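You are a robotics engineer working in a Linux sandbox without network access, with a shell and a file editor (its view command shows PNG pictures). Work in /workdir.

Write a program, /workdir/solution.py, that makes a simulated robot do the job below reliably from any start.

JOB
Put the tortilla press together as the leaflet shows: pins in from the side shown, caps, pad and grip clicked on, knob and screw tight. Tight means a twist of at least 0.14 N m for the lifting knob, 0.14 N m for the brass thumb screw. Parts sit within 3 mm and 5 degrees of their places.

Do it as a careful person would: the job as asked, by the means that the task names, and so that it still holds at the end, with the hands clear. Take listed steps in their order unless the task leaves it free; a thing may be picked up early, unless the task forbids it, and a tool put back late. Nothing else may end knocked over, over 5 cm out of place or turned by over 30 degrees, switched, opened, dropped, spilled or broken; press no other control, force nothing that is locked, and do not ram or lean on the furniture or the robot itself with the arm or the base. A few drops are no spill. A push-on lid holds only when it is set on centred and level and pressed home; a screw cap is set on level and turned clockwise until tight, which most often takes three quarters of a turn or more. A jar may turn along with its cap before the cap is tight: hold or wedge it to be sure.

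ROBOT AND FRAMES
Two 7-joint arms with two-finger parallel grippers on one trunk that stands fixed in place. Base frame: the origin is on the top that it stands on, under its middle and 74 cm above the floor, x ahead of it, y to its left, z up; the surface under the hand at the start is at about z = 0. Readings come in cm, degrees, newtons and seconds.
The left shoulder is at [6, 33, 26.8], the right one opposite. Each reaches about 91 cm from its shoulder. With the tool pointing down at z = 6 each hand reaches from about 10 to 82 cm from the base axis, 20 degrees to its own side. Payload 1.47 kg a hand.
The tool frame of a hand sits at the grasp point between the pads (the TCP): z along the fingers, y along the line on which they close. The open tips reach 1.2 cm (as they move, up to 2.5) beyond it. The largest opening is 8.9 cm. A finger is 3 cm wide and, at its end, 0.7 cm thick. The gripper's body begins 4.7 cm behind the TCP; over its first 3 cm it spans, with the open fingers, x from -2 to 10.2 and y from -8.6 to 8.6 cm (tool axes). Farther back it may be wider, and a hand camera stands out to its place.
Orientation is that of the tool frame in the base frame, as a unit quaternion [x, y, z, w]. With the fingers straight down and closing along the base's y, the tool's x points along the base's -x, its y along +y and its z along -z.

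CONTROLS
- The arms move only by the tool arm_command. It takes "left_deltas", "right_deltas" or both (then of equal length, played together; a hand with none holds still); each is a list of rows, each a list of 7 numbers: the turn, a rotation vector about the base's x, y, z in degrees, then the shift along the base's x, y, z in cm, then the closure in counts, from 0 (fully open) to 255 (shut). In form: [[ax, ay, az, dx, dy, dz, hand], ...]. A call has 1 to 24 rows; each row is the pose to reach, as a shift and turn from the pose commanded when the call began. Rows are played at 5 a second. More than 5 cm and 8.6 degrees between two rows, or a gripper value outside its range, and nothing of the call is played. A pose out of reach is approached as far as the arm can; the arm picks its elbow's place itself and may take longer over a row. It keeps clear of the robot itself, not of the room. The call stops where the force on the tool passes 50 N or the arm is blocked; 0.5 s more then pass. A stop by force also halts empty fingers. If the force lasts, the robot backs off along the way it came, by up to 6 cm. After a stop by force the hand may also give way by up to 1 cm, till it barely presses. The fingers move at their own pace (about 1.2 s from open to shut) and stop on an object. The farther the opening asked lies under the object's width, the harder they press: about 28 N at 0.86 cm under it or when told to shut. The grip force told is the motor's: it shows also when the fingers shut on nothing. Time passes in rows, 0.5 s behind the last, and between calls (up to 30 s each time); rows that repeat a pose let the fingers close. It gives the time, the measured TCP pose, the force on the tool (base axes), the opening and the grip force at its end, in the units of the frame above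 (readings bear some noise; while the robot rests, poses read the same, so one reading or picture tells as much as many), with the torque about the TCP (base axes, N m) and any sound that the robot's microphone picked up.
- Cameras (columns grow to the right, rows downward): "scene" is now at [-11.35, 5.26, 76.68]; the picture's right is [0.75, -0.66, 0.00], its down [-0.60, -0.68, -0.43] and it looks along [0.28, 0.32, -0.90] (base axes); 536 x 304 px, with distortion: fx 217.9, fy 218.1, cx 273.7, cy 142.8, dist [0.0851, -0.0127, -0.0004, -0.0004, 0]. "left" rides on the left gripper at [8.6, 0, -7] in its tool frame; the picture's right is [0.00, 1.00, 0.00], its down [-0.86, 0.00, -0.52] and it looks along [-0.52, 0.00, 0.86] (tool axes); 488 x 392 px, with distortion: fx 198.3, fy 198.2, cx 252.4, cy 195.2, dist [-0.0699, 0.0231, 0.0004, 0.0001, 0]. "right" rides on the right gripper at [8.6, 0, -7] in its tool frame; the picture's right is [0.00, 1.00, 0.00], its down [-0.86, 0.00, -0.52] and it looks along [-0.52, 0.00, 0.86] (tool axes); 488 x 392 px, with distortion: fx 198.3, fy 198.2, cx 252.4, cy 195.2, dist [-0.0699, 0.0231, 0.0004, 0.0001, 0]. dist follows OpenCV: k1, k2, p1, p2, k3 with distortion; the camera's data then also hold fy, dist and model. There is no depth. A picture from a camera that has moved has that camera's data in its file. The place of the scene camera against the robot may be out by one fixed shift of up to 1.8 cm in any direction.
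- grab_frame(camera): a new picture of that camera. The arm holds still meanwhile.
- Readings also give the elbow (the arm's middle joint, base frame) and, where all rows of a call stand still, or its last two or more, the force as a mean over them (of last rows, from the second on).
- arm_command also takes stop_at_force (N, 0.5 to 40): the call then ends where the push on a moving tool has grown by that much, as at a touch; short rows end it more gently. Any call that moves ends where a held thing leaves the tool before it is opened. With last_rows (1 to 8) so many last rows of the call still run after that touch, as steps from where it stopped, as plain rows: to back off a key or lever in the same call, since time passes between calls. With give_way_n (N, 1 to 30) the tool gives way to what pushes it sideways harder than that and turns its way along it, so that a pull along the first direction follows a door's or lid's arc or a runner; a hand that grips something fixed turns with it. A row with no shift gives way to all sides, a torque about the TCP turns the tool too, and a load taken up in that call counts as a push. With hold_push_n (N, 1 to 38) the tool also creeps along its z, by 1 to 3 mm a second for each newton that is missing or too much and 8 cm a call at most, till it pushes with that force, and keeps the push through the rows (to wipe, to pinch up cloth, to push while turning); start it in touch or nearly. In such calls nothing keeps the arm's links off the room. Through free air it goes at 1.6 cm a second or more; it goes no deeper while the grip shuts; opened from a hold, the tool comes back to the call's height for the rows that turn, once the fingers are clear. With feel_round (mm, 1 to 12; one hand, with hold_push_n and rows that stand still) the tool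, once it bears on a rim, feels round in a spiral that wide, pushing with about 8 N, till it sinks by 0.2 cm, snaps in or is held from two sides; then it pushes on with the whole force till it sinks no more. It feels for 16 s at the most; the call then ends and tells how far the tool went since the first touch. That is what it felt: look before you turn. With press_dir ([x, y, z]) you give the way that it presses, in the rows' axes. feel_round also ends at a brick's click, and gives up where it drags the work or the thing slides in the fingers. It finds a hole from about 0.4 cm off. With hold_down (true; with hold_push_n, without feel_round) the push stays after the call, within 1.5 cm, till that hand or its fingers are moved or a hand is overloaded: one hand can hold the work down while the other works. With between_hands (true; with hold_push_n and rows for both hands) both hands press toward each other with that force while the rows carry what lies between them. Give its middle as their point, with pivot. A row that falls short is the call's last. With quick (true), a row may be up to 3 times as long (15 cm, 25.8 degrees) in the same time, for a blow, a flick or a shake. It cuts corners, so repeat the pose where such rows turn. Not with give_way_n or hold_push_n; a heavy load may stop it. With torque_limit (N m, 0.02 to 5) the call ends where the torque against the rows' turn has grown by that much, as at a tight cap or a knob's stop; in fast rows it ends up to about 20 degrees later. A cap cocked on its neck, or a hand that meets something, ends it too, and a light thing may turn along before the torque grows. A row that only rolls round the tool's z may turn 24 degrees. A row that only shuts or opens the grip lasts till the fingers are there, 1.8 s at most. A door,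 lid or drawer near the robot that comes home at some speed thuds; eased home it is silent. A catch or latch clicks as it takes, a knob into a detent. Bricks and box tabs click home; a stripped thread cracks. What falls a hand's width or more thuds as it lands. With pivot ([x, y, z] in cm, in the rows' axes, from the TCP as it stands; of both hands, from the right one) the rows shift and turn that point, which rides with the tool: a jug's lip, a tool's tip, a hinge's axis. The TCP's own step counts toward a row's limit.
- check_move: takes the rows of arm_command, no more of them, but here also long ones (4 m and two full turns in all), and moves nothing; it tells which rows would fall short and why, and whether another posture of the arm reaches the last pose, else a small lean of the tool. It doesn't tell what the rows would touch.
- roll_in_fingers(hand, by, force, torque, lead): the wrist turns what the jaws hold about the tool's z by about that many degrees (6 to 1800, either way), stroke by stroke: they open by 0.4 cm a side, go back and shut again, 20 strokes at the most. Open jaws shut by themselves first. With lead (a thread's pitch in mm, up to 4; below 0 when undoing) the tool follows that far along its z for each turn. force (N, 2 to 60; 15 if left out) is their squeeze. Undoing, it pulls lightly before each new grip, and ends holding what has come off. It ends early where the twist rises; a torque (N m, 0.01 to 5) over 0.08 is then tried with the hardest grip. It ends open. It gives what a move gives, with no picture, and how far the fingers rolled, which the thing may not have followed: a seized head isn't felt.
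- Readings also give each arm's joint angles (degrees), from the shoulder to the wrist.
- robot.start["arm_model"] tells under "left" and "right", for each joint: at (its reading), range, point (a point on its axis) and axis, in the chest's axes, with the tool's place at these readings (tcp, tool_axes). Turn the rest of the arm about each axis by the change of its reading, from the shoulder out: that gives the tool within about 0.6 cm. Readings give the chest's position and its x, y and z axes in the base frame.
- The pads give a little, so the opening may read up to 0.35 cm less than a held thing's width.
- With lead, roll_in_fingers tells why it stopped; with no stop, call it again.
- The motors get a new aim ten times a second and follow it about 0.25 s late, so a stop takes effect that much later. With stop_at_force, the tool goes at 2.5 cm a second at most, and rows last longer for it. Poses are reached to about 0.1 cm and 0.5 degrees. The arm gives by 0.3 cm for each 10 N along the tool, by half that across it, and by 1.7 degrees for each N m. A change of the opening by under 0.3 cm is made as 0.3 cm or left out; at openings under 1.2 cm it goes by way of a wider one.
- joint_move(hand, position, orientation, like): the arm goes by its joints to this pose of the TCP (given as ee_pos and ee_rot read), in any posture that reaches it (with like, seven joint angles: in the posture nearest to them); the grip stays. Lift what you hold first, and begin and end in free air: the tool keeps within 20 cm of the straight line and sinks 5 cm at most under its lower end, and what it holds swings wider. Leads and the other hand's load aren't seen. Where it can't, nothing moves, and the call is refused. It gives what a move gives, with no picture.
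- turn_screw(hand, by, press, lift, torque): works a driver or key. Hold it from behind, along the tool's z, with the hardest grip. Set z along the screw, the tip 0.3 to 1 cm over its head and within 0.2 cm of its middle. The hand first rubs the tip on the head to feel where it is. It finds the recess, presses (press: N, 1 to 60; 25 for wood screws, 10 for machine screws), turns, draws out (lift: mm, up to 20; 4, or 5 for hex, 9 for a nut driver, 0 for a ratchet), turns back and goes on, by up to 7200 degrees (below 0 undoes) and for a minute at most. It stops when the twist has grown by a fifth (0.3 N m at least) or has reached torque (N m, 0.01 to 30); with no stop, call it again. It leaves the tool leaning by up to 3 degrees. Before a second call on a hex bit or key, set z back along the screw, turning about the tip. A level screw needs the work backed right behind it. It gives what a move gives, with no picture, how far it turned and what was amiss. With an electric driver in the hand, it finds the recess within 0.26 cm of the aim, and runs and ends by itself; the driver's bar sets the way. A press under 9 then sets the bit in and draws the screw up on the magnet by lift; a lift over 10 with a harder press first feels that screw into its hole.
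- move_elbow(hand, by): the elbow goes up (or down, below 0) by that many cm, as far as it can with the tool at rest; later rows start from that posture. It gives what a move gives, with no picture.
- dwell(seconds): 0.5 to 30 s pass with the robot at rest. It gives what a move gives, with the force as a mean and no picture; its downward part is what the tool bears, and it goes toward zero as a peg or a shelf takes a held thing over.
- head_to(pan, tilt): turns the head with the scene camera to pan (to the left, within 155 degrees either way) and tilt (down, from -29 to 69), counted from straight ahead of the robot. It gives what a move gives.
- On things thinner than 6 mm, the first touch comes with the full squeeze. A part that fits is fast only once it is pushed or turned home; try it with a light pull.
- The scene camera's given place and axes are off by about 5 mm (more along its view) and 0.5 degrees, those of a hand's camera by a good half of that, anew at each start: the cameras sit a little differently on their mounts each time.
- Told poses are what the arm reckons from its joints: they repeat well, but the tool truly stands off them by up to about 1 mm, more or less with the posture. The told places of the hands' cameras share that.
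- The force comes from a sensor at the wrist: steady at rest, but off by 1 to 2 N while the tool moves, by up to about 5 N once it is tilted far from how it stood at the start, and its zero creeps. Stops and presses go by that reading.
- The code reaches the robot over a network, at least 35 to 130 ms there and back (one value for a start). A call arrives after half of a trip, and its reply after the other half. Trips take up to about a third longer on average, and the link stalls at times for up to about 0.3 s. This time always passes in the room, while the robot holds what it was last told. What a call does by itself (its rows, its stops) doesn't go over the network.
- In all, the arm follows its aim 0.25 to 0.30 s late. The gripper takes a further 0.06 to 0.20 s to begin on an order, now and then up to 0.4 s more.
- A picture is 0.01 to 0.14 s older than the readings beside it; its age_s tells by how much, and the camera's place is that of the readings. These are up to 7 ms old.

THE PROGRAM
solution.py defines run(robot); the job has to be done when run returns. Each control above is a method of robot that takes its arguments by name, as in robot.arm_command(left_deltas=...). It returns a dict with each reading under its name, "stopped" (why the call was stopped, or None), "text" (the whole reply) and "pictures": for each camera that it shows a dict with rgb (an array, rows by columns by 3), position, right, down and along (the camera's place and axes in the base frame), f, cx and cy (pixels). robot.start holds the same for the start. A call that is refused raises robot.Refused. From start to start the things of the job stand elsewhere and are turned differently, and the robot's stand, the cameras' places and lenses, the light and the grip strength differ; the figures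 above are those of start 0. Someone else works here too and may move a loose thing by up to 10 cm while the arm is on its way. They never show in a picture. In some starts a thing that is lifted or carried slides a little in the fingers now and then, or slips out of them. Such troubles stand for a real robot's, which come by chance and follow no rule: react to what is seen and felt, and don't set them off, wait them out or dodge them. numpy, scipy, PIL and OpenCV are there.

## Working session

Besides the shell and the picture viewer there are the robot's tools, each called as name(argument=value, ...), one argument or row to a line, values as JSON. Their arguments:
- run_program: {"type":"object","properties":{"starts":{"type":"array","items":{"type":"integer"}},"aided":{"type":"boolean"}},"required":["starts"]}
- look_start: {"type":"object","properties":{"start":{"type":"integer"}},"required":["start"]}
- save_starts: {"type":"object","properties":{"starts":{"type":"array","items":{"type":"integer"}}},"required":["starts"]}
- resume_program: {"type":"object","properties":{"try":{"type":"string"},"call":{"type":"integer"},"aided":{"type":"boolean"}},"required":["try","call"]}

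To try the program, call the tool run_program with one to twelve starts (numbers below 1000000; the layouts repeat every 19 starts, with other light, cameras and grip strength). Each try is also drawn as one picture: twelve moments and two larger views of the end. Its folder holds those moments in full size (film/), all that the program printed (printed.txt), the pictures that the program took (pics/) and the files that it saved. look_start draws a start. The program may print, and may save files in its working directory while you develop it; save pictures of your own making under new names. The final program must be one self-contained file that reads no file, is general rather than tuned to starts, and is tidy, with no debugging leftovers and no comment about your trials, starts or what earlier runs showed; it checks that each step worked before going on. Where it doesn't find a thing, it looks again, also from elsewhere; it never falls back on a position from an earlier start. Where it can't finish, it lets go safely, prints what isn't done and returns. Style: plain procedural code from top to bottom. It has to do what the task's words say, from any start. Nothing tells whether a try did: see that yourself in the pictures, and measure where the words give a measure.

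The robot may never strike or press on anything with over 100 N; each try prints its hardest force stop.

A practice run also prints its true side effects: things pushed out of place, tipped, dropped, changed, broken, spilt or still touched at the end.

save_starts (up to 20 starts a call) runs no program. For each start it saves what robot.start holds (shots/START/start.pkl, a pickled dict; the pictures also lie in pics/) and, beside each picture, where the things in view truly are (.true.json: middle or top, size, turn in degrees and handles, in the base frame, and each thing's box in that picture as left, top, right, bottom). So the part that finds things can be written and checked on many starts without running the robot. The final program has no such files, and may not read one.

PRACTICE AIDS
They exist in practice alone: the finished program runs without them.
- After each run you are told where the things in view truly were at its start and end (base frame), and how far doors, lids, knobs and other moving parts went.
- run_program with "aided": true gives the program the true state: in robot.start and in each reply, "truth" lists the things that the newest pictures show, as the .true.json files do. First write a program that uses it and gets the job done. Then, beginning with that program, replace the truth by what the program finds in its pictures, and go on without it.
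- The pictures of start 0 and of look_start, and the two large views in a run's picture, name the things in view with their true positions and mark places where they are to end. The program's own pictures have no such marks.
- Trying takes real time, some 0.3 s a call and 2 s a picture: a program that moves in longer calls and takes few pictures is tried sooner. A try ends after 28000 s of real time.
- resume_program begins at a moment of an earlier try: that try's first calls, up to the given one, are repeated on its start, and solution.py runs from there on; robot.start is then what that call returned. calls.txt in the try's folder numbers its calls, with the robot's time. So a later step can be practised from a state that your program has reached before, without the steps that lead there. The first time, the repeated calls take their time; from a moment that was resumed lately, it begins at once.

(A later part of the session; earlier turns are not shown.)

```bash
cd /workdir && cat src/e_*.py src/f_*.py src/g_*.py
```

```text
# ---------------------------------------------------------------- fitting shapes to pictures

# How freely a fit may shift (cm) and turn (radians) a part, along and about the axes of its pivot.
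ON_FLOOR = np.array([1.0, 1.0, 0.03, 0.003, 0.003, 0.2])
AS_TAKEN = np.array([0.1, 0.03, 0.005, 0.001, 0.001, 0.005])
SLID = np.array([0.03, 0.03, 0.3, 0.001, 0.1, 0.005])
IN_PLACE = np.array([0.4, 0.4, 0.08, 0.003, 0.003, 0.015])
# Fresh starts for a fit that may have caught the wrong edges.
NEARBY = [flat(*start) for start in ((0, 0, 0), (0.7, 0, 0), (-0.7, 0, 0), (0, 0.7, 0), (0, -0.7, 0), (0, 0, 4), (0, 0, -4))]


def seen_edges(view, part, T, others=()):
    """The edge points of a part at T that a view shows: in the part's axes, in pixels, and their normals there."""
    eye = eye_of(view)
    local = inverse(eye) @ T
    origin = at(inverse(T), eye[:3, 3])
    points, along = edges_from(part, origin)
    keep = in_picture(view, pixels(view, at(local, points))) & (at(local, points)[:, 2] > 2)
    points, along = points[keep], along[keep]
    for other, place in [(part, T), view["hand"], *others]:
        keep = ~hidden_by(other, at(inverse(place), eye[:3, 3]), at(inverse(place) @ T, points))
        points, along = points[keep], along[keep]
    uv = pixels(view, at(local, points))
    direction = pixels(view, at(local, points + 0.01 * along)) - uv
    return points, uv, unit(direction)[:, ::-1] * [1, -1]


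def slopes(view, local, points, uv, normals):
    """How the points move along their normals for each small shift and turn of their frame."""
    moved = [pixels(view, at(local @ nudge(step), points)) for step in np.eye(6) * 1e-4]
    return np.column_stack([np.sum((m - uv) * normals, axis=1) for m in moved]) / 1e-4


def edge_weights(offsets, strengths, reach):
    return np.clip((strengths - 2.5) / 10, 0, 1) / (1 + (offsets / (0.3 * reach)) ** 2)


def fit(name, T, views, freedom=ON_FLOOR, pivot=None, others=(), held=False, reaches=(8, 6, 4, 3, 2, 1.5)):
    """Moves a part's frame till its edges lie on those of the pictures. Gives the frame and the share that do.

    For a held part, the frame and the pivot are given in the tool's axes."""
    pivot = frame(middle_of(name, T)) if pivot is None else pivot
    total, share = np.zeros(6), 0.0
    for reach in reaches:
        H, g, met = np.diag(1 / freedom ** 2), -total / freedom ** 2, []
        for view in views:
            carrier = view["tool"] if held else np.eye(4)
            points, uv, normals = seen_edges(view, shape_of(name), carrier @ T, [*others, *([] if held else view["loads"])])
            if len(points) < 6:
                continue
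            offsets, strengths = edge_offsets(view, uv, normals, reach)
            J = slopes(view, inverse(eye_of(view)) @ carrier @ pivot, at(inverse(pivot) @ T, points), uv, normals)
            weights = edge_weights(offsets, strengths, reach) * 0.5
            H, g = H + J.T @ (J * weights[:, None]), g + J.T @ (weights * offsets)
            met.append((abs(offsets) < 1.1) & (strengths > 4))
        if not met:
            return T, 0.0
        step = np.linalg.solve(H, g)
        T, total, share = pivot @ nudge(step) @ inverse(pivot) @ T, total + step, float(np.concatenate(met).mean())
    return T, share


def finger_edges(opening):
    """Points and directions of those edges of the fingers that stand out against the room."""
    tip, y, edges = tip_reach(opening) - 0.208, opening / 2 + 0.018, []
    ends = [((-1.2, y, tip + 0.096), (1.2, y, tip + 0.096)), ((-1.514, y, tip - 3.3), (-1.514, y, tip - 0.4)),
            ((1.5, y + 0.3, tip), (1.5, y + 0.6, tip)), ((1.5, y + 0.679, tip - 1.3), (1.5, y + 0.679, tip - 0.2))]
    if opening < 6:
        ends += [((1.2, y + 1.182, tip - 3.0), (1.2, y + 1.182, tip - 2.1)),
                 ((1.2, y + 0.95, tip - 1.461), (1.2, y + 1.1, tip - 1.461))]
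    for mirror in ([1, 1, 1], [1, -1, 1]):
        edges += [line(np.multiply(a, mirror), np.multiply(b, mirror)) for a, b in ends]
    return joined(edges)


def fit_mount(views):
    """How a camera truly sits on its hand, from the hand's own fingers. Gives its frame and the share of edges met."""
    told = MOUNT[views[0]["camera"]]
    spread, best = np.array([0.25, 0.25, 0.3, 0.004, 0.004, 0.004]), (told, 0.0)
    for start in [np.zeros(3), *(0.3 * np.eye(3)), *(-0.3 * np.eye(3))]:
        error = np.r_[start, 0, 0, 0]
        for reach in (8, 6, 4, 3, 2, 1.5, 1.5):
            H, g, met = np.diag(1 / spread ** 2), -error / spread ** 2, []
            for view in views:
                local, edges = inverse(told @ nudge(error)), finger_edges(view["gap"])
                points = at(local, edges["points"])
                uv = pixels(view, points)
                normals = unit(pixels(view, at(local, edges["points"] + 0.01 * edges["along"])) - uv)[:, ::-1] * [1, -1]
                offsets, strengths = edge_offsets(view, uv, normals, reach)
                J, weights = -slopes(view, np.eye(4), points, uv, normals), 2 * edge_weights(offsets, strengths, reach)
                H, g = H + J.T @ (J * weights[:, None]), g + J.T @ (weights * offsets)
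                met.append(np.exp(-(offsets / 0.7) ** 2) * (strengths > 4))
            error = error + np.linalg.solve(H, g)
        best = max(best, (told @ nudge(error), np.concatenate(met).mean()), key=lambda result: result[1])
    return best


# ---------------------------------------------------------------- the arms' geometry

HANDS = ("left", "right")
OTHER = {"left": "right", "right": "left"}
SHOULDER = {"left": np.array([6.0, 33.0, 26.8]), "right": np.array([6.0, -33.0, 26.8])}
LINKS = np.array([[0, 0, 0], [0, 0, 0], [0, 0, 29.3], [5.25, 0, 0], [-7.75, 0, 34.25], [0, 0, 0], [-7.6, 0, 9.7]])
JOINT_LOW = np.array([-171, -112, -171, 1, -171, -91, -171.0])
JOINT_HIGH = np.array([171, 114, 171, 178.5, 171, 174, 171.0])


def chain(hand, joints):
    """For rows of joint angles: the tool's frames, and the place and axis of each joint."""
    side = -1.0 if hand == "left" else 1.0
    R, p, places, axes = np.tile(np.eye(3), (len(joints), 1, 1)), SHOULDER[hand], [], []
    for i, angles in enumerate(np.radians(joints).T):
        p, axis = p + R @ LINKS[i], Y if i % 2 else Z * side
        places.append(p)
        axes.append(R @ axis)
        R = R @ Rotation.from_rotvec(np.outer(angles, axis)).as_matrix()
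    tools = np.tile(np.eye(4), (len(joints), 1, 1))
    tools[:, :3, :3], tools[:, :3, 3] = R * [-1, -1, 1], p + R[:, :, 2] * 15.0
    return tools, np.stack(places, axis=1), np.stack(axes, axis=1)


def postures(hand, tools):
    """Joint angles, with the elbow up, for each of some tool frames; and which of the frames they reach."""
    side = -1.0 if hand == "left" else 1.0
    wrist = tools[:, :3, 3] - tools[:, :3, 2] * 24.7 - SHOULDER[hand]
    q = np.tile([0, -10, 0, 120, 0, 70, 0.0], (len(tools), 1))
    q[:, 0] = side * np.degrees(np.arctan2(wrist[:, 1], wrist[:, 0]))
    rest = chain(hand, q)[0][:, :3, :3].transpose(0, 2, 1) @ tools[:, :3, :3]
    q[:, 6] = side * np.degrees(np.arctan2(rest[:, 1, 0] - rest[:, 0, 1], rest[:, 0, 0] + rest[:, 1, 1]))
    for count in range(32):
        reached, places, axes = chain(hand, q)
        turns = Rotation.from_matrix(tools[:, :3, :3] @ reached[:, :3, :3].transpose(0, 2, 1)).as_rotvec()
        error = np.c_[tools[:, :3, 3] - reached[:, :3, 3], 20 * turns]
        J = np.concatenate([np.cross(axes, reached[:, None, :3, 3] - places), 20 * axes], axis=2)
        if count > 20:
            J *= ((q > JOINT_LOW) & (q < JOINT_HIGH))[:, :, None]
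        solver = J @ np.linalg.inv(J.transpose(0, 2, 1) @ J + 0.3 * np.eye(6))
        step = np.degrees(solver @ error[:, :, None])
        if count < 18:
            step += (np.eye(7) - solver @ J.transpose(0, 2, 1)) @ (q * [0, 0, -0.5, 0, -0.1, 0, 0])[:, :, None]
        q = q + step[:, :, 0] / np.maximum(1, abs(step).max(axis=1) / 20)
        q[:, 6] = wrap(q[:, 6])
        q = np.clip(q, JOINT_LOW, JOINT_HIGH)
    return q, np.linalg.norm(error, axis=1) < 0.05


def pointing_down(position, yaw, lean=0.0):
    """The tool pointing down with its camera towards yaw, its tip swung away from that side by lean."""
    return frame(position, turn(Z, yaw) @ turn(Y, lean) @ np.diag([1.0, -1.0, -1.0]))


def robot_shapes(joints, viewer):
    """The trunk and the arms, roughly, as they may show in the picture of one hand's camera."""
    part = [upright(0, 0, 0, 8, 5.8), rod((0, 0, 8), (-3, 0, 25), 4.5), rod((-3, 0, 25), (-6, 0, 45), 4.5)]
    for hand in HANDS:
        tools, places, _ = chain(hand, np.array([joints[hand]], float))
        foot, links = SHOULDER[hand] * [1, 1, 0], places[0]
        bones = [(foot, links[1], 5.6), (links[1], links[2], 8), (links[3], links[4], 6.5)]
        if hand != viewer:
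            bones.append((links[5], tools[0, :3, 3], 11))
        part.append(upright(foot[0], foot[1], 0, 1.5, 6.8))
        part += [rod(a + (b - a) * k / 4, a + (b - a) * (k + 1) / 4, r) for a, b, r in bones for k in range(4)]
    return part


# ---------------------------------------------------------------- finding parts by their colours

CELL = 0.25
CORNER = np.array([-15.0, -60.0])
GRID = np.stack(np.meshgrid(np.arange(380), np.arange(680), indexing="ij"), axis=-1) * CELL + CORNER
WOOD = {}


def cells(points):
    """Row and column indices of points in the maps of the table."""
    index = np.rint((np.asarray(points)[..., :2] - CORNER) / CELL).astype(np.int32)
    return np.clip(index[..., 0], 0, GRID.shape[0] - 1), np.clip(index[..., 1], 0, GRID.shape[1] - 1)


def fill_hull(image, uv, value):
    hull = cv2.convexHull(np.rint(uv * 8).astype(np.int32))
    cv2.fillConvexPoly(image, hull, float(value), shift=3)


def covered(view, part, T):
    """The pixels that a shape covers."""
    mask, local = np.zeros(view["rgb"].shape[:2], np.uint8), inverse(eye_of(view)) @ T
    for piece in part:
        if "corners" in piece and at(local, piece["corners"])[:, 2].min() > 1.5:
            fill_hull(mask, pixels(view, at(local, piece["corners"])), 1)
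    return mask


def grown(mask, by):
    return cv2.dilate(mask, cv2.getStructuringElement(cv2.MORPH_ELLIPSE, (2 * by + 1, 2 * by + 1)))


def ramp(values, start, end):
    return np.clip((values - start) / (end - start), 0, 1)


def colours(view):
    """How much each pixel looks like each sort of surface, judged against the table's wood; and which show the room."""
    if "colours" not in view:
        own = [covered(view, part, T) for part, T in (view["hand"], (view["robot"], np.eye(4)), *view["loads"])]
        room = 1 - grown(np.max(own, axis=0), 3)
        red, green, blue = np.log(view["soft"] + 6).transpose(2, 0, 1)
        tones = np.stack([green, red - green, green - blue], axis=-1)
        wood = WOOD.get(view["camera"], np.array([4.8, 0.2, 0.35]))
        for tolerance in ([0.7, 0.1, 0.12], [0.3, 0.05, 0.06]):
            alike = (abs(tones - wood) < tolerance).all(axis=-1) & (room > 0)
            if alike.mean() > 0.04:
                bright = tones[alike][tones[alike][:, 0] > np.percentile(tones[alike][:, 0], 90) - 0.35]
                wood = np.median(bright, axis=0)
        WOOD.setdefault(view["camera"], wood)
        light, warm, yellow = (tones - wood).transpose(2, 0, 1)
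        grey = ramp(warm, -0.05, -0.12) * ramp(yellow, -0.12, -0.21) * ramp(yellow, -0.62, -0.5)
        glint = ramp(view["soft"][..., 0], 225, 245) * ramp(yellow, -0.1, 0.05) * ramp(light, 0.4, 0.55)
        view["colours"] = {
            "room": room.astype(np.float32), "light": light,
            "white": grey * ramp(light, -0.25, 0.1), "metal": grey * ramp(light, -0.7, -0.4), "dark": grey * ramp(light, -0.15, -0.45),
            "gold": np.maximum(ramp(yellow, 0.15, 0.35) * ramp(abs(warm), 0.2, 0.13), glint),
            "blue": ramp(yellow, -0.48, -0.62), "red": ramp(warm - yellow, 0.3, 0.45) * ramp(yellow, -0.05, -0.12),
            "wood": ramp(abs(warm), 0.12, 0.07) * ramp(abs(yellow), 0.2, 0.12) * ramp(light, -0.6, -0.35),
            "brown": ramp(abs(warm - 0.05), 0.14, 0.09) * ramp(abs(yellow + 0.09), 0.16, 0.1) * ramp(light, -0.15, -0.35)}
    return view["colours"]


def shows(view, point):
    local = at(inverse(eye_of(view)), [point])
    uv = pixels(view, local)
    return bool(local[0, 2] > 2 and in_picture(view, uv, 8)[0] and sample(colours(view)["room"], uv[None])[0, 0] > 0.5)


def from_above(views, sorts, height):
    """Maps of some sorts of surface on a level plane, and of where any view shows that plane."""
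    sums = np.zeros(GRID.shape[:2] + (len(sorts) + 1,), np.float32)
    plane = np.dstack([GRID, np.full(GRID.shape[:2], height)])
    for view in views:
        local = at(inverse(eye_of(view)), plane)
        uv, tones = pixels(view, local), colours(view)
        steep = (eye_of(view)[2, 3] - height) / np.linalg.norm(local, axis=-1)
        weight = sample(tones["room"], uv) * in_picture(view, uv) * (local[..., 2] > 2) * steep ** 8
        sums += np.dstack([sample(tones[sort], uv) * weight for sort in sorts] + [weight])
    seen = sums[..., -1] > 1e-3
    return [sums[..., i] / np.maximum(sums[..., -1], 1e-3) * seen for i in range(len(sorts))], seen.astype(np.float32)


def likely_places(name, views, allowed, count):
    """The middles and yaws at which the outline of a part fits its colour best, seen from above."""
    kind = kind_of(name)
    small = kind in ("cap", "pad", "knob", "screw")
    sorts = {COLOUR[kind]} | {COLOUR[disc] for disc in ("liner", "plate") if BEARER.get(disc) == name}
    (wood, brown, *own), seen = from_above(views, ("wood", "brown", *sorts), 0.8 if kind in ("liner", "plate", "board") else 1.6)
    own, half = np.minimum(sum(own), 1), int((np.ptp(CORNERS[kind], axis=0).max() * 0.65 + 2.5) / CELL)
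    best, best_yaw = np.full(own.shape, -9.0, np.float32), np.zeros(own.shape)
    for yaw in [0] if small else range(0, 360, 10):
        inside, T = np.zeros((2 * half + 1,) * 2, np.uint8), resting(name, (0, 0), yaw, RESTS.get(kind, (0,))[0])
        for piece in shape_of(name):
            if "corners" in piece:
                fill_hull(inside, at(T, piece["corners"])[:, 1::-1] / CELL + half, 1)
        around = grown(inside, 6) - grown(inside, 2)
        if small:
            inside = 1 - grown(1 - inside, 1)
        share = [cv2.filter2D(layer, -1, (mask / mask.sum()).astype(np.float32), borderType=cv2.BORDER_CONSTANT)
                 for layer, mask in ((own, inside), (seen, inside), (own, around), (np.minimum(wood + brown, 1), around), (seen, around))]
        score = share[0] / np.maximum(share[1], 0.7) + (0.5 * share[3] - share[2]) / np.maximum(share[4], 0.5)
        best, best_yaw = np.maximum(best, score), np.where(score > best, yaw, best_yaw)
    best[~allowed] = -9
    places = []
    for _ in range(count):
        peak = np.unravel_index(best.argmax(), best.shape)
        if best[peak] > 0.5:
            places.append((GRID[peak], best_yaw[peak], float(best[peak])))
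        best[np.linalg.norm(GRID - GRID[peak], axis=-1) < (3 if small else 8)] = -9
    return places


def colour_match(name, T, views):
    """How much more of the part's colour lies inside its outline than around it."""
    inner, outer = [], []
    for view in views:
        tones, mask = colours(view), covered(view, shape_of(name), T)
        free = tones["room"] > 0
        for part, place in borne_by(name, T):
            free &= covered(view, part, place) == 0
        own = tones[COLOUR[kind_of(name)]]
        inner.append(own[free & (grown(1 - mask, 1) == 0)])
        outer.append(own[free & (grown(mask, 4) > grown(mask, 1))])
    inner, outer = np.concatenate(inner), np.concatenate(outer)
    return float(inner.mean() - outer.mean()) if min(len(inner), len(outer)) > 5 else 0.0


def ends_match(name, T, views):
    """Above zero where the part's open end shows a hole and its closed end none, below zero the other way round."""
    kind, votes = kind_of(name), [0.0]
    if kind not in ("pad", "cap", "grip"):
        return 0.0
    radius, length = CORNERS[kind][:, 0].max(), CORNERS[kind][:, 2].max()
    for view in views:
        for end, outward in ((0.0, -1), (length, 1)):
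            centre = at(T, (0, 0, end))
            facing = unit(eye_of(view)[:3, 3] - centre) @ T[:3, 2] * outward
            spots = project(view, at(T, np.vstack([ring((0, 0, end), Z, share * radius)["points"][:14] for share in (0.2, 0.8)])))
            if facing > 0.25 and in_picture(view, spots).all() and sample(colours(view)["room"], spots[None]).min() > 0:
                light = sample(colours(view)["light"], spots[None])[0]
                hole = ramp(np.median(light[14:]) - np.percentile(light[:14], 30), 0.04, 0.16)
                votes.append(-outward * (2 * hole - 1))
    return float(np.sum(votes) / max(1, len(votes) - 1))


def judged(name, T, views, freedom=ON_FLOOR, reaches=(8, 6, 4, 3, 2, 1.5)):
    """Fits a part; gives a mark for the fit, at best about 2, and the frame."""
    T, share = fit(name, T, views, freedom, others=neighbours(name, T), reaches=reaches)
    return share + colour_match(name, T, views) + 0.2 * ends_match(name, T, views), T


def best_rest(name, middle, floor, views):
    """Tries all the ways in which a round part can lie near a point. Gives the best mark and frame."""
    tries = [resting(name, middle, yaw, tilt, floor) for tilt in RESTS[kind_of(name)]
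             for yaw in ([0] if tilt in (0, 180) else range(0, 360, 30))]
    tries = [fit(name, T, views, reaches=(8, 5, 3)) for T in tries]
    tries.sort(key=lambda found: -found[1] - colour_match(name, found[0], views) - (abs(found[0][2, 2]) > 0.99))
    return max((judged(name, T, views, reaches=(4, 3, 2, 1.5)) for T, _ in tries[:7]), key=lambda found: found[0])


def stripe_match(T, views):
    """How much whiter the front wall of a base is than its back wall."""
    whiteness = [0.0]
    for view in views:
        spots = project(view, at(T, [[(x, end * 11.15, 3.4) for x in np.linspace(-2, 2, 9)] for end in (-1, 1)]))
        shown = in_picture(view, spots) * sample(colours(view)["room"], spots)
        grey = sample(colours(view)["metal"] * ramp(colours(view)["light"], -0.5, -0.2), spots)
        whiteness.append(float(np.mean((grey - 0.3) * shown, axis=1) @ [1, -1]))
    return max(whiteness, key=abs)


def search(name, views, allowed):
    """Looks for a part all over some views. Gives the best mark and frame."""
    kind, found = kind_of(name), [(0.0, None)]
    floors = heights({other: T for other, T in all_but(name).items() if other in ("base", "board", "liner", "plate")})
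    for middle, yaw, score in likely_places(name, views, allowed, 3):
        near = [view for view in views if shows(view, (*middle, 1.0))]
        near = sorted(near, key=lambda view: np.linalg.norm(eye_of(view)[:2, 3] - middle))[:3]
        if not near:
            continue
        floor = 0.0 if kind in ("base", "board") else float(np.median(floors[np.linalg.norm(GRID - middle, axis=-1) < 1]))
        if kind in RESTS:
            tries = [best_rest(name, middle, floor, near)]
        elif kind in ("liner", "plate"):
            tries = [judged(name, resting(name, middle, yaw, 0, floor) @ flat(0, 0, turned), near) for turned in range(0, 360, 30)]
        else:
            starts = NEARBY if family(name) and score > 0.9 else NEARBY[:1]
            tries = [judged(name, resting(name, middle, yaw + turned, 0, floor) @ start, near) for turned in (0, 180) for start in starts]
        if kind in ("base", "board") and name in WORLD:
            tries = [(mark + 0.2 * T[:3, 0] @ WORLD[name][:3, 0], T) for mark, T in tries]
        elif kind == "base":
            tries = [(mark + 0.4 * stripe_match(T, near), T) for mark, T in tries]
        elif kind == "board":
            tries = [(mark + 0.2 * sum(colour_match(part, T @ CRADLES[part], near) for part in CRADLES), T) for mark, T in tries]
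        found += [(mark + score - 1.3, T) for mark, T in tries]
    return max(found, key=lambda tried: tried[0])
```

```bash
cd /workdir && cat src/h_*.py src/i_*.py src/j_*.py
```

```text
# ---------------------------------------------------------------- what stands where

WORLD = {}    # the frame of each thing that has been found
BEARER = {}   # what a thing is cradled by or fitted to
ROOM = {"sheets": np.clip(1.65 * (GRID[..., 0] - 50), 0, 28), "strange": np.zeros(GRID.shape[:2], np.uint8)}


def put(name, T):
    """Notes a thing's frame; what it bears goes along with it."""
    if name in ("base", "board"):
        T = flat(T[0, 3], T[1, 3], heading(T[:3, 0]))
    for other, bearer in BEARER.items():
        if bearer == name and name in WORLD:
            put(other, T @ inverse(WORLD[name]) @ WORLD[other])
    WORLD[name] = T


def seat_of(name):
    bearer, place = SEATS[name]
    return WORLD[bearer] @ place


def family(name):
    """The names of all that a thing bears."""
    return [member for other, bearer in BEARER.items() if bearer == name for member in [other] + family(other)]


def borne_by(name, T):
    """The shapes and frames of all that a thing bears, were it at T."""
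    return [(shape_of(other), T @ inverse(WORLD[name]) @ WORLD[other]) for other in family(name)]


def neighbours(name, T):
    """The shapes and frames of all that may hide a thing, were it at T."""
    return borne_by(name, T) + [(shape_of(other), place) for other, place in all_but(name, *family(name)).items()
                                if np.linalg.norm(middle_of(other, place) - middle_of(name, T)) < 22]


def heights(things):
    """A map of how high some named frames' parts stand."""
    top = np.zeros(GRID.shape[:2], np.float32)
    pieces = [at(T, piece["corners"]) for name, T in things.items() for piece in shape_of(name) if "corners" in piece]
    for corners in sorted(pieces, key=lambda corners: corners[:, 2].max()):
        fill_hull(top, (corners[:, :2] - CORNER)[:, ::-1] / CELL, corners[:, 2].max())
    return top


def all_but(*names):
    return {name: T for name, T in WORLD.items() if name not in names}


def footprint(things, margin):
    return grown((heights(things) > 0).astype(np.uint8), int(margin / CELL)) > 0


def map_room(views):
    """Maps the bare table, the things that are not the job's, and the leaflets that lean at the back."""
    (wood, grey), seen = from_above(views, ("wood", "metal"), 0.0)
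    known = footprint(WORLD, 2.0)
    strange = cv2.morphologyEx(((wood < 0.3) & ~known).astype(np.uint8), cv2.MORPH_OPEN, np.ones((5, 5), np.uint8))
    depth, first = GRID[..., 0], int((47 - CORNER[0]) / CELL)
    paper = ((strange > 0) & (grey > 0.3)).astype(np.uint8)
    paper |= grown(paper, 6) & known & ~footprint(WORLD, 0.5)
    foot = 47 + CELL * ((paper > 0) | (seen == 0) | (depth > 70))[first:].argmax(axis=0)
    foot = cv2.erode(cv2.medianBlur(foot[None].astype(np.float32), 5), np.ones((1, 9), np.uint8))
    sheets = np.where(depth > foot, np.minimum(1.65 * (depth - foot) + 1.0, 28), 0).astype(np.float32)
    bare = cv2.morphologyEx(((strange == 0) & (seen > 0) & (sheets == 0)).astype(np.uint8), cv2.MORPH_OPEN, np.ones((9, 9), np.uint8))
    patches = cv2.connectedComponents(bare, connectivity=4)[1]
    ROOM.update(sheets=sheets, strange=strange * (sheets == 0) * (seen > 0), bare=patches == np.bincount(patches[bare > 0]).argmax())


def obstacles(*without):
    """Maps of heights: exact, for the fingers; with a margin, for the hand's body; and of the strange things."""
    exact = np.maximum(heights(all_but(*without)), ROOM["sheets"])
    return exact, cv2.dilate(exact, np.ones((9, 9), np.uint8)), cv2.dilate(ROOM["strange"].astype(np.float32), np.ones((3, 3), np.uint8))


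def box_points(x, y, z, spacing):
    """Points on the faces of a box, and of its mirror image in y."""
    sides = [np.linspace(a, b, int(np.ceil((b - a) / spacing)) + 1) for a, b in (x, y, z)]
    points = np.stack(np.meshgrid(*sides), axis=-1).reshape(-1, 3)
    points = points[((points == [x[0], y[0], z[0]]) | (points == [x[1], y[1], z[1]])).any(axis=1)]
    return np.unique(np.vstack([points, points * [1, -1, 1]]).round(3), axis=0)


def finger_points(opening):
    tip, y = tip_reach(opening), opening / 2
    return np.vstack([box_points((-1.35, 1.35), (y + 0.15, y + 0.55), (tip - 0.7, tip), 0.7),
                      box_points((-1.35, 1.35), (y + 1.05, y + 1.05), (tip - 3.5, tip - 1.65), 1.0)])


def body_points(opening):
    return np.vstack([box_points((-0.8, 0.8), (opening / 2 + 1.5, opening / 2 + 2), (-3.0, -2.0), 2),
                      box_points((-0.8, 0.8), (4.0, 4.2 + opening / 2), (-6.0, -4.5), 2),
                      box_points((-2.2, 2.2), (-5, 5), (-4.7, -4.7), 2.5), box_points((-3.7, 3.7), (-5, 5), (-26, -11), 5),
                      box_points((7.2, 10.3), (-1.4, 1.4), (-9, -6), 3.1), box_points((-6, -6), (-1.8, 1.8), (-15, -9.6), 3)])


def spread(tools, points):
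    return (points.astype(np.float32) @ tools[:, :3, :3].transpose(0, 2, 1).astype(np.float32)) + tools[:, None, :3, 3].astype(np.float32)


def headroom(points, top):
    """For each set of points, the least height over a map."""
    return (points[..., 2] - top[cells(points)]).min(axis=-1)


def room_from_robot(hand, points):
    """For each set of points, the least distance left to the trunk and to the arms' pedestals."""
    def away(centre):
        return np.linalg.norm(points[..., :2] - centre[:2], axis=-1)
    other = away(SHOULDER[OTHER[hand]]) - np.where(points[..., 2] > 15, 11.5, 7.5)
    return np.minimum(np.minimum(away(np.zeros(2)) - 5.7, away(SHOULDER[hand]) - 6.6), other).min(axis=-1)


# ---------------------------------------------------------------- choosing grasps

# The width at which the jaws meet a part, and how far they open to take it.
WIDTH = {"base": 5.8, "liner": 1.4, "plate": 1.2, "lever": 1.4, "pin": 1.57, "cap": 1.57, "grip": 1.9, "pad": 2.4,
         "knob": 2.75, "screw": 2.45}
OPENING = {kind: width + (1.4 if kind == "cap" else 1.9) for kind, width in WIDTH.items()}
# Round parts: the stretch of the axis that the jaws can hold.
STRETCH = {"pin": (7.3, 9.1), "cap": (0, 1.78), "grip": (2.2, 5.6), "pad": (0, 1.3), "knob": (1.6, 2.7), "screw": (1.5, 2.62)}
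# Grasps that leave a round part free to go on: the tool's slants to the axis, how near to the part's origin
# the fingers come, and how far they reach past the axis.
FITTING = {"pin": ((90,), (7.6,), (0.9, 0.6, 0.4)), "cap": ((90,), (1.28,), (0.55, 0.4)), "grip": ((90, 75, 105), (2.45,), (0.8, 0.5)),
           "pad": ((0, 15, 30, 45), (0.3, 0.5), (1.5, 1.1, 0.7)),
           "knob": ((0, 15, 30, 45, 60), (1.2, 1.6, 2.0), (1.5, 1.1, 0.7)),
           "screw": ((0, 15, 30, 45, 60), (1.2, 1.6, 2.0), (1.5, 1.1, 0.7))}
# Other parts: the lowest points of the finger tips, the best side for the camera, and the leans allowed.
HANDLES = {"base": ([(0, end * y, 1.3) for y in (9.9, 12.1) for end in (1, -1)], 90, (0, -15, 15)),
           "liner": ([(9.3, 0, 0.5)], -90, (0, -15, 15, -30, 30)), "plate": ([(0, 3.0, 0.9)], 90, (0, -10, 10, -20, 20)),
           "lever": ([(0, 7.0, 2.8)], -90, (0, -10, 10, -20, 20))}
# From how far away a part goes to its seat, along its own z.
LEAD_IN = {"liner": 1.2, "plate": 2.7, "lever": 2.8, "pin": 7.7, "cap": 1.7, "grip": 7.9, "pad": 1.6, "knob": 1.8, "screw": 1.7}
THREADED = ("knob", "screw")
FIRST_TURN = flat(0, 0, -40)
HOVER = 13.0
FAILED = []   # hands and tool frames that the robot could not get to
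BUSY = ["left"]   # the hand that is not parked


def round_grasps(kind, slants, lows, beyonds):
    """Tool frames in a round part's axes, with what speaks against each."""
    tools, costs, tip = [], [], tip_reach(WIDTH[kind])
    stretch = np.outer(np.linspace(*STRETCH[kind], 30), Z)
    length = np.ptp(STRETCH[kind])
    for slant, low, beyond, side in itertools.product(slants, lows, beyonds, (1, -1)):
        s, c = np.sin(np.radians(slant)), np.cos(np.radians(slant))
        axes = axes_about((-s, 0, -c), (side * c, 0, -side * s))
        T = frame(np.array([1.5 * abs(c) - beyond, 0, low + 1.5 * s]) - axes[:, 2] * tip, axes)
        local = at(inverse(T), stretch)
        held = length * np.mean((abs(local[:, 0]) < 1.5) & (local[:, 2] < tip - 0.2))
        if held > 0.42:
            blind = side < 0 and kind in ("pin", "cap", "grip")
            askew = kind in THREADED and (slant, beyond) != (0, 1.5)
            tools.append(T)
            costs.append(4 * max(0, 1 - held / min(length, 2.5)) + abs(1.5 - beyond) + 3 * blind + 1.5 * askew)
    return np.array(tools), np.array(costs) - min(costs)


def grasps(kind, fitting):
    if kind in HANDLES:
        points, yaw, leans = HANDLES[kind]
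        choices = list(itertools.product(enumerate(points), (0, 180), leans))
        tools = [pointing_down(point + Z * 1.5 * abs(np.sin(np.radians(lean))), yaw + turned, lean) for (_, point), turned, lean in choices]
        blind = 2.0 if fitting and kind != "liner" else 0.2
        return np.array(tools) @ frame(-Z * tip_reach(WIDTH[kind])), np.array([rank // 2 + blind * turned / 180 for (rank, _), turned, _ in choices])
    if fitting:
        return round_grasps(kind, *FITTING[kind])
    first, last = STRETCH[kind]
    slants = (75, 90, 105) if kind in ("pin", "grip") else range(0, 181, 15)
    return round_grasps(kind, slants, np.arange(first - 2.85, last - 0.4, 0.3), (0.4, 0.7, 1.1, 1.5, 1.9, 2.3))


def spins(name, T):
    """All the frames that put a part in the same place."""
    if kind_of(name) in HANDLES:
        return T[None]
    level = frame(T[:3, 3], axes_about(T[:3, 2], Z if abs(T[2, 2]) < 0.9 else X))
    return np.array([level @ flat(0, 0, spin) for spin in range(0, 360, 10)])


def raised(T, height):
    T = np.array(T)
    T[..., 2, 3] = np.maximum(T[..., 2, 3], height)
    return T


def strain(hand, tools, openings, maps, limit=2000):
    """What speaks against each of some tool frames: infinite where the hand would touch something or can't get there."""
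    exact, padded, strange = maps
    lean, roll = np.degrees(np.arccos(np.clip(-tools[:, 2, 2], -1, 1))), abs(tools[:, 2, 1])
    cost = np.where((lean < 67) & (roll < 0.52), (lean / 30) ** 2 + (roll / 0.3) ** 2 + 0.4 * (hand not in BUSY), np.inf)
    for failed_hand, T in FAILED:
        if failed_hand == hand:
            cost[(np.linalg.norm(tools[:, :2, 3] - T[:2, 3], axis=1) < 2.5) & (abs(tools[:, :3, :3] - T[:3, :3]).max(axis=(1, 2)) < 0.15)] += 8
    live = np.flatnonzero(np.isfinite(cost))
    fingers = spread(tools[live], np.vstack([finger_points(opening) for opening in openings]))
    clear = headroom(fingers, exact)
    live, fingers, clear = live[clear > 0.08], fingers[clear > 0.08], clear[clear > 0.08]
    body = spread(tools[live], body_points(max(openings)))
    above, beside = headroom(body, padded), np.minimum(room_from_robot(hand, body), room_from_robot(hand, fingers) + 0.5)
    extra = 2 * ramp(clear, 0.3, 0.08) + 0.4 * (headroom(fingers, padded) < 0) + ramp(above, 2.5, 0.6) + 2 * ramp(beside, 2.5, 0)
    extra += 8 * (strange[cells(fingers)] * (fingers[..., 2] < 3)).mean(axis=1) + 4 * (strange[cells(body)] * ramp(body[..., 2], 14, 4)).max(axis=1)
    cost[live] += np.where((above > 0.6) & (beside > 0), extra, np.inf)
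    total, live = np.full(len(tools), np.inf), live[np.argsort(cost[live])[:limit]]
    live = live[np.isfinite(cost[live])]
    if len(live):
        q, reached = postures(hand, np.concatenate([tools[live], raised(tools[live], HOVER)]))
        awkward = 1.5 * ramp(q[:, 3], 170, 178) + 1.5 * ramp(q[:, 3], 60, 25) + abs(q[:, 2]) / 15
        awkward += ramp(abs(q[:, 6]), 140, 171) + abs(q[:, 6]) / 500
        total[live] = cost[live] + np.where(reached, awkward, np.inf).reshape(2, -1).max(axis=0)
    return total


def placing_strain(name, hand, goals, tools, fitting):
    """What speaks against bringing a part to each goal with each grasp, as a table of grasps by goals."""
    kind, maps = kind_of(name), obstacles(name)
    stages = [np.eye(4)]
    if fitting and kind in THREADED:
        stages += [FIRST_TURN]
    if fitting and kind in ("pin", "cap", "grip"):
        stages += [frame(Z * back) for back in np.arange(LEAD_IN[kind], 0, -2.7)]
    costs = [strain(hand, ((goals @ stage)[None] @ tools[:, None]).reshape(-1, 4, 4), (WIDTH[kind], WIDTH[kind] + 1.2)[:1 if count else 2], maps)
             for count, stage in enumerate(stages)]
    return np.max(costs, axis=0).reshape(len(tools), len(goals))


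def best_way(name, start, goals, fitting, extra=0.0, hands=HANDS):
    """The hand, grasp, start frame and goal frame that bring a part from its start to one of some goals, or None."""
    kind, starts, ways = kind_of(name), spins(name, start), []
    tools, costs = grasps(kind, fitting)
    for hand in hands:
        taking = strain(hand, (starts[None] @ tools[:, None]).reshape(-1, 4, 4), (WIDTH[kind], OPENING[kind]), obstacles(name), 6000)
        taking = taking.reshape(len(tools), len(starts))
        usable = np.flatnonzero(np.isfinite(taking.min(axis=1)))
        if len(usable):
            placing = placing_strain(name, hand, goals, tools[usable], fitting) + extra
            total = costs[usable] + taking[usable].min(axis=1) + placing.min(axis=1)
            best = total.argmin()
            ways.append({"cost": total[best], "hand": hand, "grasp": tools[usable[best]], "fitting": fitting,
                         "start": starts[taking[usable[best]].argmin()], "goal": goals[placing[best].argmin()]})
    return cheapest(ways)


def cheapest(ways):
    return min((way for way in ways if way and np.isfinite(way["cost"])), key=lambda way: way["cost"], default=None)


def way_to_seat(name, start):
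    return best_way(name, start, spins(name, seat_of(name)), True)


def seat_is_open(name):
    """Whether either hand could bring a part to its seat."""
    goals, tools = spins(name, seat_of(name)), grasps(kind_of(name), True)[0]
    return any(np.isfinite(placing_strain(name, hand, goals, tools, True).min()) for hand in HANDS)


def free_spots(name, count):
    """Points of the bare table with room to set a part down, the handiest first."""
    radius = np.linalg.norm((CORNERS[kind_of(name)] - MIDDLE[kind_of(name)])[:, :2 if kind_of(name) in HANDLES else 3], axis=1).max()
    free = ROOM["bare"] & ~footprint(all_but(name), 0.5) & (GRID[..., 1] > WORLD["board"][1, 3] - 18)
    spare = cv2.distanceTransform(free.astype(np.uint8), cv2.DIST_L2, 5) * CELL - radius
    left, right, trunk = (np.linalg.norm(GRID - centre[:2], axis=-1) for centre in (SHOULDER["left"], SHOULDER["right"], np.zeros(2)))
    handy = np.minimum(spare, 6) - 0.5 * np.maximum(28 - np.minimum(left, right), 0) - 0.5 * np.maximum(20 - trunk, 0)
    handy -= 0.1 * np.maximum(np.maximum(left, right) - 66, 0) + 0.5 * np.maximum(GRID[..., 0] - 43, 0)
    handy[spare < (0.0 if radius > 6 else 1.5)] = -np.inf
    spots = []
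    while len(spots) < count and np.isfinite(handy.max()):
        spots.append(GRID[np.unravel_index(handy.argmax(), handy.shape)])
        handy[np.linalg.norm(GRID - spots[-1], axis=-1) < 7] = -np.inf
    return spots


def releases(name, spot, tilts, drops=(0.0,)):
    """Frames in which a part may be let go over a spot, with what speaks against each. The first tilt is the best."""
    frames, costs = [], []
    for tilt, drop, yaw in itertools.product(tilts, drops, range(0, 360, 30)):
        for spin in (0,) if kind_of(name) in HANDLES else (0, 180):
            frames.append(resting(name, spot, yaw, tilt, drop) @ flat(0, 0, spin))
            costs.append(3 * drop + abs(tilt - tilts[0]) / 10)
    return np.array(frames), np.array(costs)


def rest_of(name, T):
    return min(RESTS.get(kind_of(name), (0,)), key=lambda tilt: abs(tilt - angle(T[:3, 2], Z)))


def way_by_table(name, start):
    """A way to a place on the table from which the part gets to its seat more easily, or None.

    A part that lies the wrong way up is turned by about a quarter at a time."""
    kind, rest, ways = kind_of(name), rest_of(name, start), []
    options = [((rest,), (0.0,))] if rest in {"pad": (0,), "cap": (90,)}.get(kind, (0, 57, 69, 85.5, 90)) else []
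    if rest == 180 or kind == "cap" and rest == 0:
        options.append(((90, 105) if rest else (90, 75, 60), (0.0, 0.4, 0.8, 1.2)))
    elif kind == "pad" and rest == 90:
        options.append(((0, 15, 30), (0.0, 0.4, 0.8)))
    elif kind in THREADED and rest:
        options.append(((0,) if kind == "knob" else (57,), (0.0,)))
    for spot in free_spots(name, 8):
        for (tilts, drops), hand in itertools.product(options, HANDS):
            goals, extra = releases(name, spot, tilts, drops)
            way = best_way(name, start, goals, False, extra, (hand,))
            if way:
                onward = way_to_seat(name, way["goal"]) if len(drops) == 1 else {"cost": 6.0}
                ways += [{**way, "cost": way["cost"] + onward["cost"] + 3}] if onward else []
        if len(ways) >= 3:
            break
    return cheapest(ways)


def cramping(base, distances):
    """How much room the hands lack to work at a base, given the distances to other tall things."""
    points = at(base, [(x, y, 0) for x in (-12.4, -10.5, -8.5, -6.5, -4.8, 6.5, 8.0) for y in (-HINGE_Y, HINGE_Y)] + [(-5, -2.2, 0), (5, -2.2, 0), (0, 14, 0)])
    pedestal = np.min([np.linalg.norm((points - SHOULDER[hand])[:, :2], axis=1) for hand in HANDS], axis=0)
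    lacks = [19 - pedestal, 13 - np.linalg.norm(points, axis=1), ROOM["sheets"][cells(points + 4 * X)] / 3, 3 * (3.8 - distances[cells(points[:-1])])]
    return sum(max(0.0, lack.max()) for lack in lacks)


def roomier_place():
    """The handiest frame that the base can be slid to without touching anything, or None if it is best left."""
    base, others = WORLD["base"], all_but("base", *family("base"))
    distances = cv2.distanceTransform((heights(others) < 2.5).astype(np.uint8), cv2.DIST_L2, 5) * CELL
    taken = ~ROOM["bare"] | footprint(others, 1.0)
    taken |= footprint({name: T for name, T in others.items() if kind_of(name) in RESTS and name not in BEARER}, 3.0)
    outline = np.vstack([ring((0, 0, 0), Z, 7.8)["points"][::3], box_points((-3.5, 3.5), (8, 11.4), (0, 0), 0.8)])
    before, best = taken[cells(at(base, outline))].sum(), (cramping(base, distances) - 1.5, None)
    for dx, dy, yaw in itertools.product(range(-12, 13), range(-12, 13), (0, -8, 8, -16, 16)):
        places = [flat(base[0, 3] + dx * share, base[1, 3] + dy * share, heading(base[:3, 0]) + yaw * share) for share in (1, 0.75, 0.5)]
        cost = cramping(places[0], distances) + 0.2 * np.hypot(dx, dy) + 0.1 * abs(base[:2, 0] @ [dx, dy]) + 0.05 * abs(yaw)
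        if cost < best[0] and all(taken[cells(at(place, outline))].sum() <= before * count / 4 for count, place in enumerate(places)):
            best = cost, places[0]
    return best[1]


# ---------------------------------------------------------------- moving the arms

NOW = {}    # the robot, its latest readings, and how many snaps it has heard
CLOSURE = {"left": 0, "right": 0}
LOAD = {}   # the part that is held: name, hand, the way planned, and its frame in the tool's axes as taken and as last seen
LOST = {}   # the things to be looked for, each with the point where it was last
PARK = {"left": pointing_down((14, 72, 36), 70), "right": pointing_down((26, -38, 36), 0)}


class Trouble(Exception):
    """A step did not go as it should."""


def tool(hand):
    return frame(NOW[hand + "_ee_pos"], Rotation.from_quat(NOW[hand + "_ee_rot"]).as_matrix())


def gap(hand):
    return NOW[hand + "_finger_gap"]


def joints_of(hand):
    return np.array(NOW[hand + "_joint angles"], float)


def load_frame():
    return tool(LOAD["hand"]) @ LOAD["frame"]


def lose(name, why):
    """Notes that a thing has to be looked for again."""
    if LOAD.get("name") == name:
        LOST[name] = middle_of(name, load_frame())
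        LOAD.clear()
    else:
        LOST[name] = middle_of(name, WORLD[name])
    if name not in ("base", "board"):
        WORLD.pop(name, None)
        BEARER.pop(name, None)
    raise Trouble("the %s %s" % (name, why))


def call(control, **arguments):
    """Runs one of the robot's controls and notes its readings. Tells why it stopped or was refused, if it was."""
    try:
        NOW.update(getattr(NOW["robot"], control)(**arguments))
    except NOW["robot"].Refused as refusal:
        return str(refusal)
    NOW["snaps"] += any(line.startswith("heard") and "snap" in line for line in NOW["text"].splitlines())
    if LOAD and gap(LOAD["hand"]) < WIDTH[kind_of(LOAD["name"])] / 2:
        lose(LOAD["name"], "has slipped out of the fingers")
    return NOW["stopped"]


def play(hand, frames, **options):
    """Moves the tool through some frames, five a second."""
    here = tool(hand)
    for first in range(0, len(frames), 20):
        batch = frames[first:first + 20]
        rows = [[*map(float, rotation_between(here, T)), *map(float, T[:3, 3] - here[:3, 3]), CLOSURE[hand]] for T in batch]
        stopped, here = call("arm_command", **{hand + "_deltas": rows}, **options), batch[-1]
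        if stopped:
            return stopped
    return None


def move(hand, goal, step=3.0, **options):
    """Moves the tool in a straight line."""
    here = tool(hand)
    shift, turning = goal[:3, 3] - here[:3, 3], rotation_between(here, goal)
    count = max(1, int(np.ceil(max(np.linalg.norm(shift) / step, np.linalg.norm(turning) / 7))))
    frames = [frame(here[:3, 3] + shift * k / count, turn(turning, np.linalg.norm(turning) * k / count) @ here[:3, :3]) for k in range(1, count + 1)]
    return play(hand, frames + frames[-1:], **options)


def apart(A, B):
    """How far two frames differ, with six degrees counted as a centimetre."""
    return float(max(np.linalg.norm(A[:3, 3] - B[:3, 3]), np.linalg.norm(rotation_between(A, B)) / 6))


def shifted(T, vector):
    return frame(vector) @ T


def backed(T, distance):
    """A tool frame drawn back upwards, in the plane of the pads."""
    up = unit(Z - T[:3, 1] * T[2, 1])
    return shifted(T, unit(2 * up - T[:3, 2]) * distance)


def settle(hand, goal):
    """Goes to a frame nearby and trims what is left over."""
    for _ in range(3):
        if apart(tool(hand), goal) < 0.08 or move(hand, goal, 1.5):
            break


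def push(hand, goal, limit, step=0.3):
    """Moves straight towards a frame till something pushes back. Tells how far short of it the tool ends."""
    left = np.inf
    for _ in range(4):
        stopped = move(hand, goal, step, stop_at_force=limit)
        before, left = left, np.linalg.norm(goal[:3, 3] - tool(hand)[:3, 3])
        if not stopped or left < 0.15 or before - left < 0.12:
            break
    return left


def set_gap(hand, opening):
    closure = round(float(np.clip(255 * (1 - opening / OPEN_GAP), 0, 255)))
    if closure != CLOSURE[hand] or abs(gap(hand) - opening) > 0.3:
        CLOSURE[hand] = closure
        play(hand, [tool(hand)])


def swing(hand, goal):
    """Moves an arm by its joints, into the posture with the elbow up."""
    return call("joint_move", hand=hand, position=goal[:3, 3].tolist(), like=postures(hand, goal[None])[0][0].tolist(),
                orientation=Rotation.from_matrix(goal[:3, :3]).as_quat().tolist())


def route(hand, goal):
    """Closely spaced frames along a low, clear way from above the tool to above a goal."""
    here, share = tool(hand), np.linspace(0, 1, 121)
    path = chain(hand, joints_of(hand) + np.outer(share, postures(hand, raised(goal, HOVER)[None])[0][0] - joints_of(hand)))[0]
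    path[0], path[-1] = here, goal
    ends = path[[0, -1], :3, 3] - SHOULDER[hand] * [1, 1, 0]
    bearing, radius, level = (np.interp(share, (0, 1), values) for values in
                              (np.arctan2(ends[:, 1], ends[:, 0]), np.linalg.norm(ends[:, :2], axis=1), ends[:, 2]))
    points = np.vstack([finger_points(gap(hand)), body_points(gap(hand))])
    if LOAD:
        points = np.vstack([points, at(LOAD["frame"], joined(shape_of(LOAD["name"]))["points"][::3])])
    _, padded, strange = obstacles()
    top, ways = np.maximum(np.maximum(padded + 1.3, 6.3), strange * (6.3 if LOAD else 12.5)), []
    for bulge in (0, -3, 3, -7, 7, -12, 12):
        out = np.clip(radius + bulge * np.sin(np.pi * share), min(21, radius.min()), max(66, radius.max()))
        path[:, :3, 3] = SHOULDER[hand] * [1, 1, 0] + np.c_[out * np.cos(bearing), out * np.sin(bearing), 0 * out]
        cloud = spread(path, points)
        need, along = -headroom(cloud, top), np.r_[0, np.linalg.norm(np.diff(cloud, axis=0), axis=-1).max(axis=1).cumsum()]
        path[:, 2, 3] = np.maximum((need - 0.6 * abs(along - along[:, None])).max(axis=1), level)
        squeeze = ramp(room_from_robot(hand, spread(path, points)), 2.5, -2).sum()
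        ways.append((path[:, 2, 3].max() + path[:, 2, 3].mean() + 0.15 * abs(bulge) + squeeze, path.copy()))
    return min(ways, key=lambda way: way[0])[1]


def glide(hand, goal):
    """Lifts the tool, takes it across, and lowers it to a goal in free air."""
    if not LOAD and abs(joints_of(hand)[2] - postures(hand, raised(tool(hand), 18)[None])[0][0, 2]) > 25:
        move(hand, raised(tool(hand), 18))
        swing(hand, tool(hand))
    path = route(hand, goal)
    rows = [path[0]]
    for T, ahead in zip(path, path[1:]):
        if np.linalg.norm(ahead[:3, 3] - rows[-1][:3, 3]) > 4 or np.linalg.norm(rotation_between(rows[-1], ahead)) > 7.8:
            rows.append(T)
    stopped = apart(tool(hand), path[0]) > 0.3 and move(hand, path[0])
    stopped = stopped or play(hand, rows[1:] + [path[-1]] * 2)
    if apart(tool(hand), path[-1]) > 1 and not (stopped and "force" in stopped):
        stopped = move(hand, raised(tool(hand), 17)) or swing(hand, raised(path[-1], 17))
    if stopped or apart(tool(hand), goal) > 0.3 and move(hand, goal) or apart(tool(hand), goal) > 1:
        FAILED.append((hand, goal))
        raise Trouble("the %s hand did not get to %s" % (hand, np.round(goal[:3, 3])))


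def travel(hand, goal):
    """Takes a hand to a goal, with the other one parked out of its way."""
    if hand not in BUSY:
        glide(OTHER[hand], PARK[OTHER[hand]])
        BUSY[0] = hand
    glide(hand, goal)


def look(hand):
    picture = NOW["robot"].grab_frame(camera=hand)["pictures"][hand]
    loads = [(shape_of(LOAD["name"]), load_frame())] if LOAD else []
    return make_view(picture, hand, tool(hand), gap(hand), robot_shapes({arm: joints_of(arm) for arm in HANDS}, hand), loads)
```

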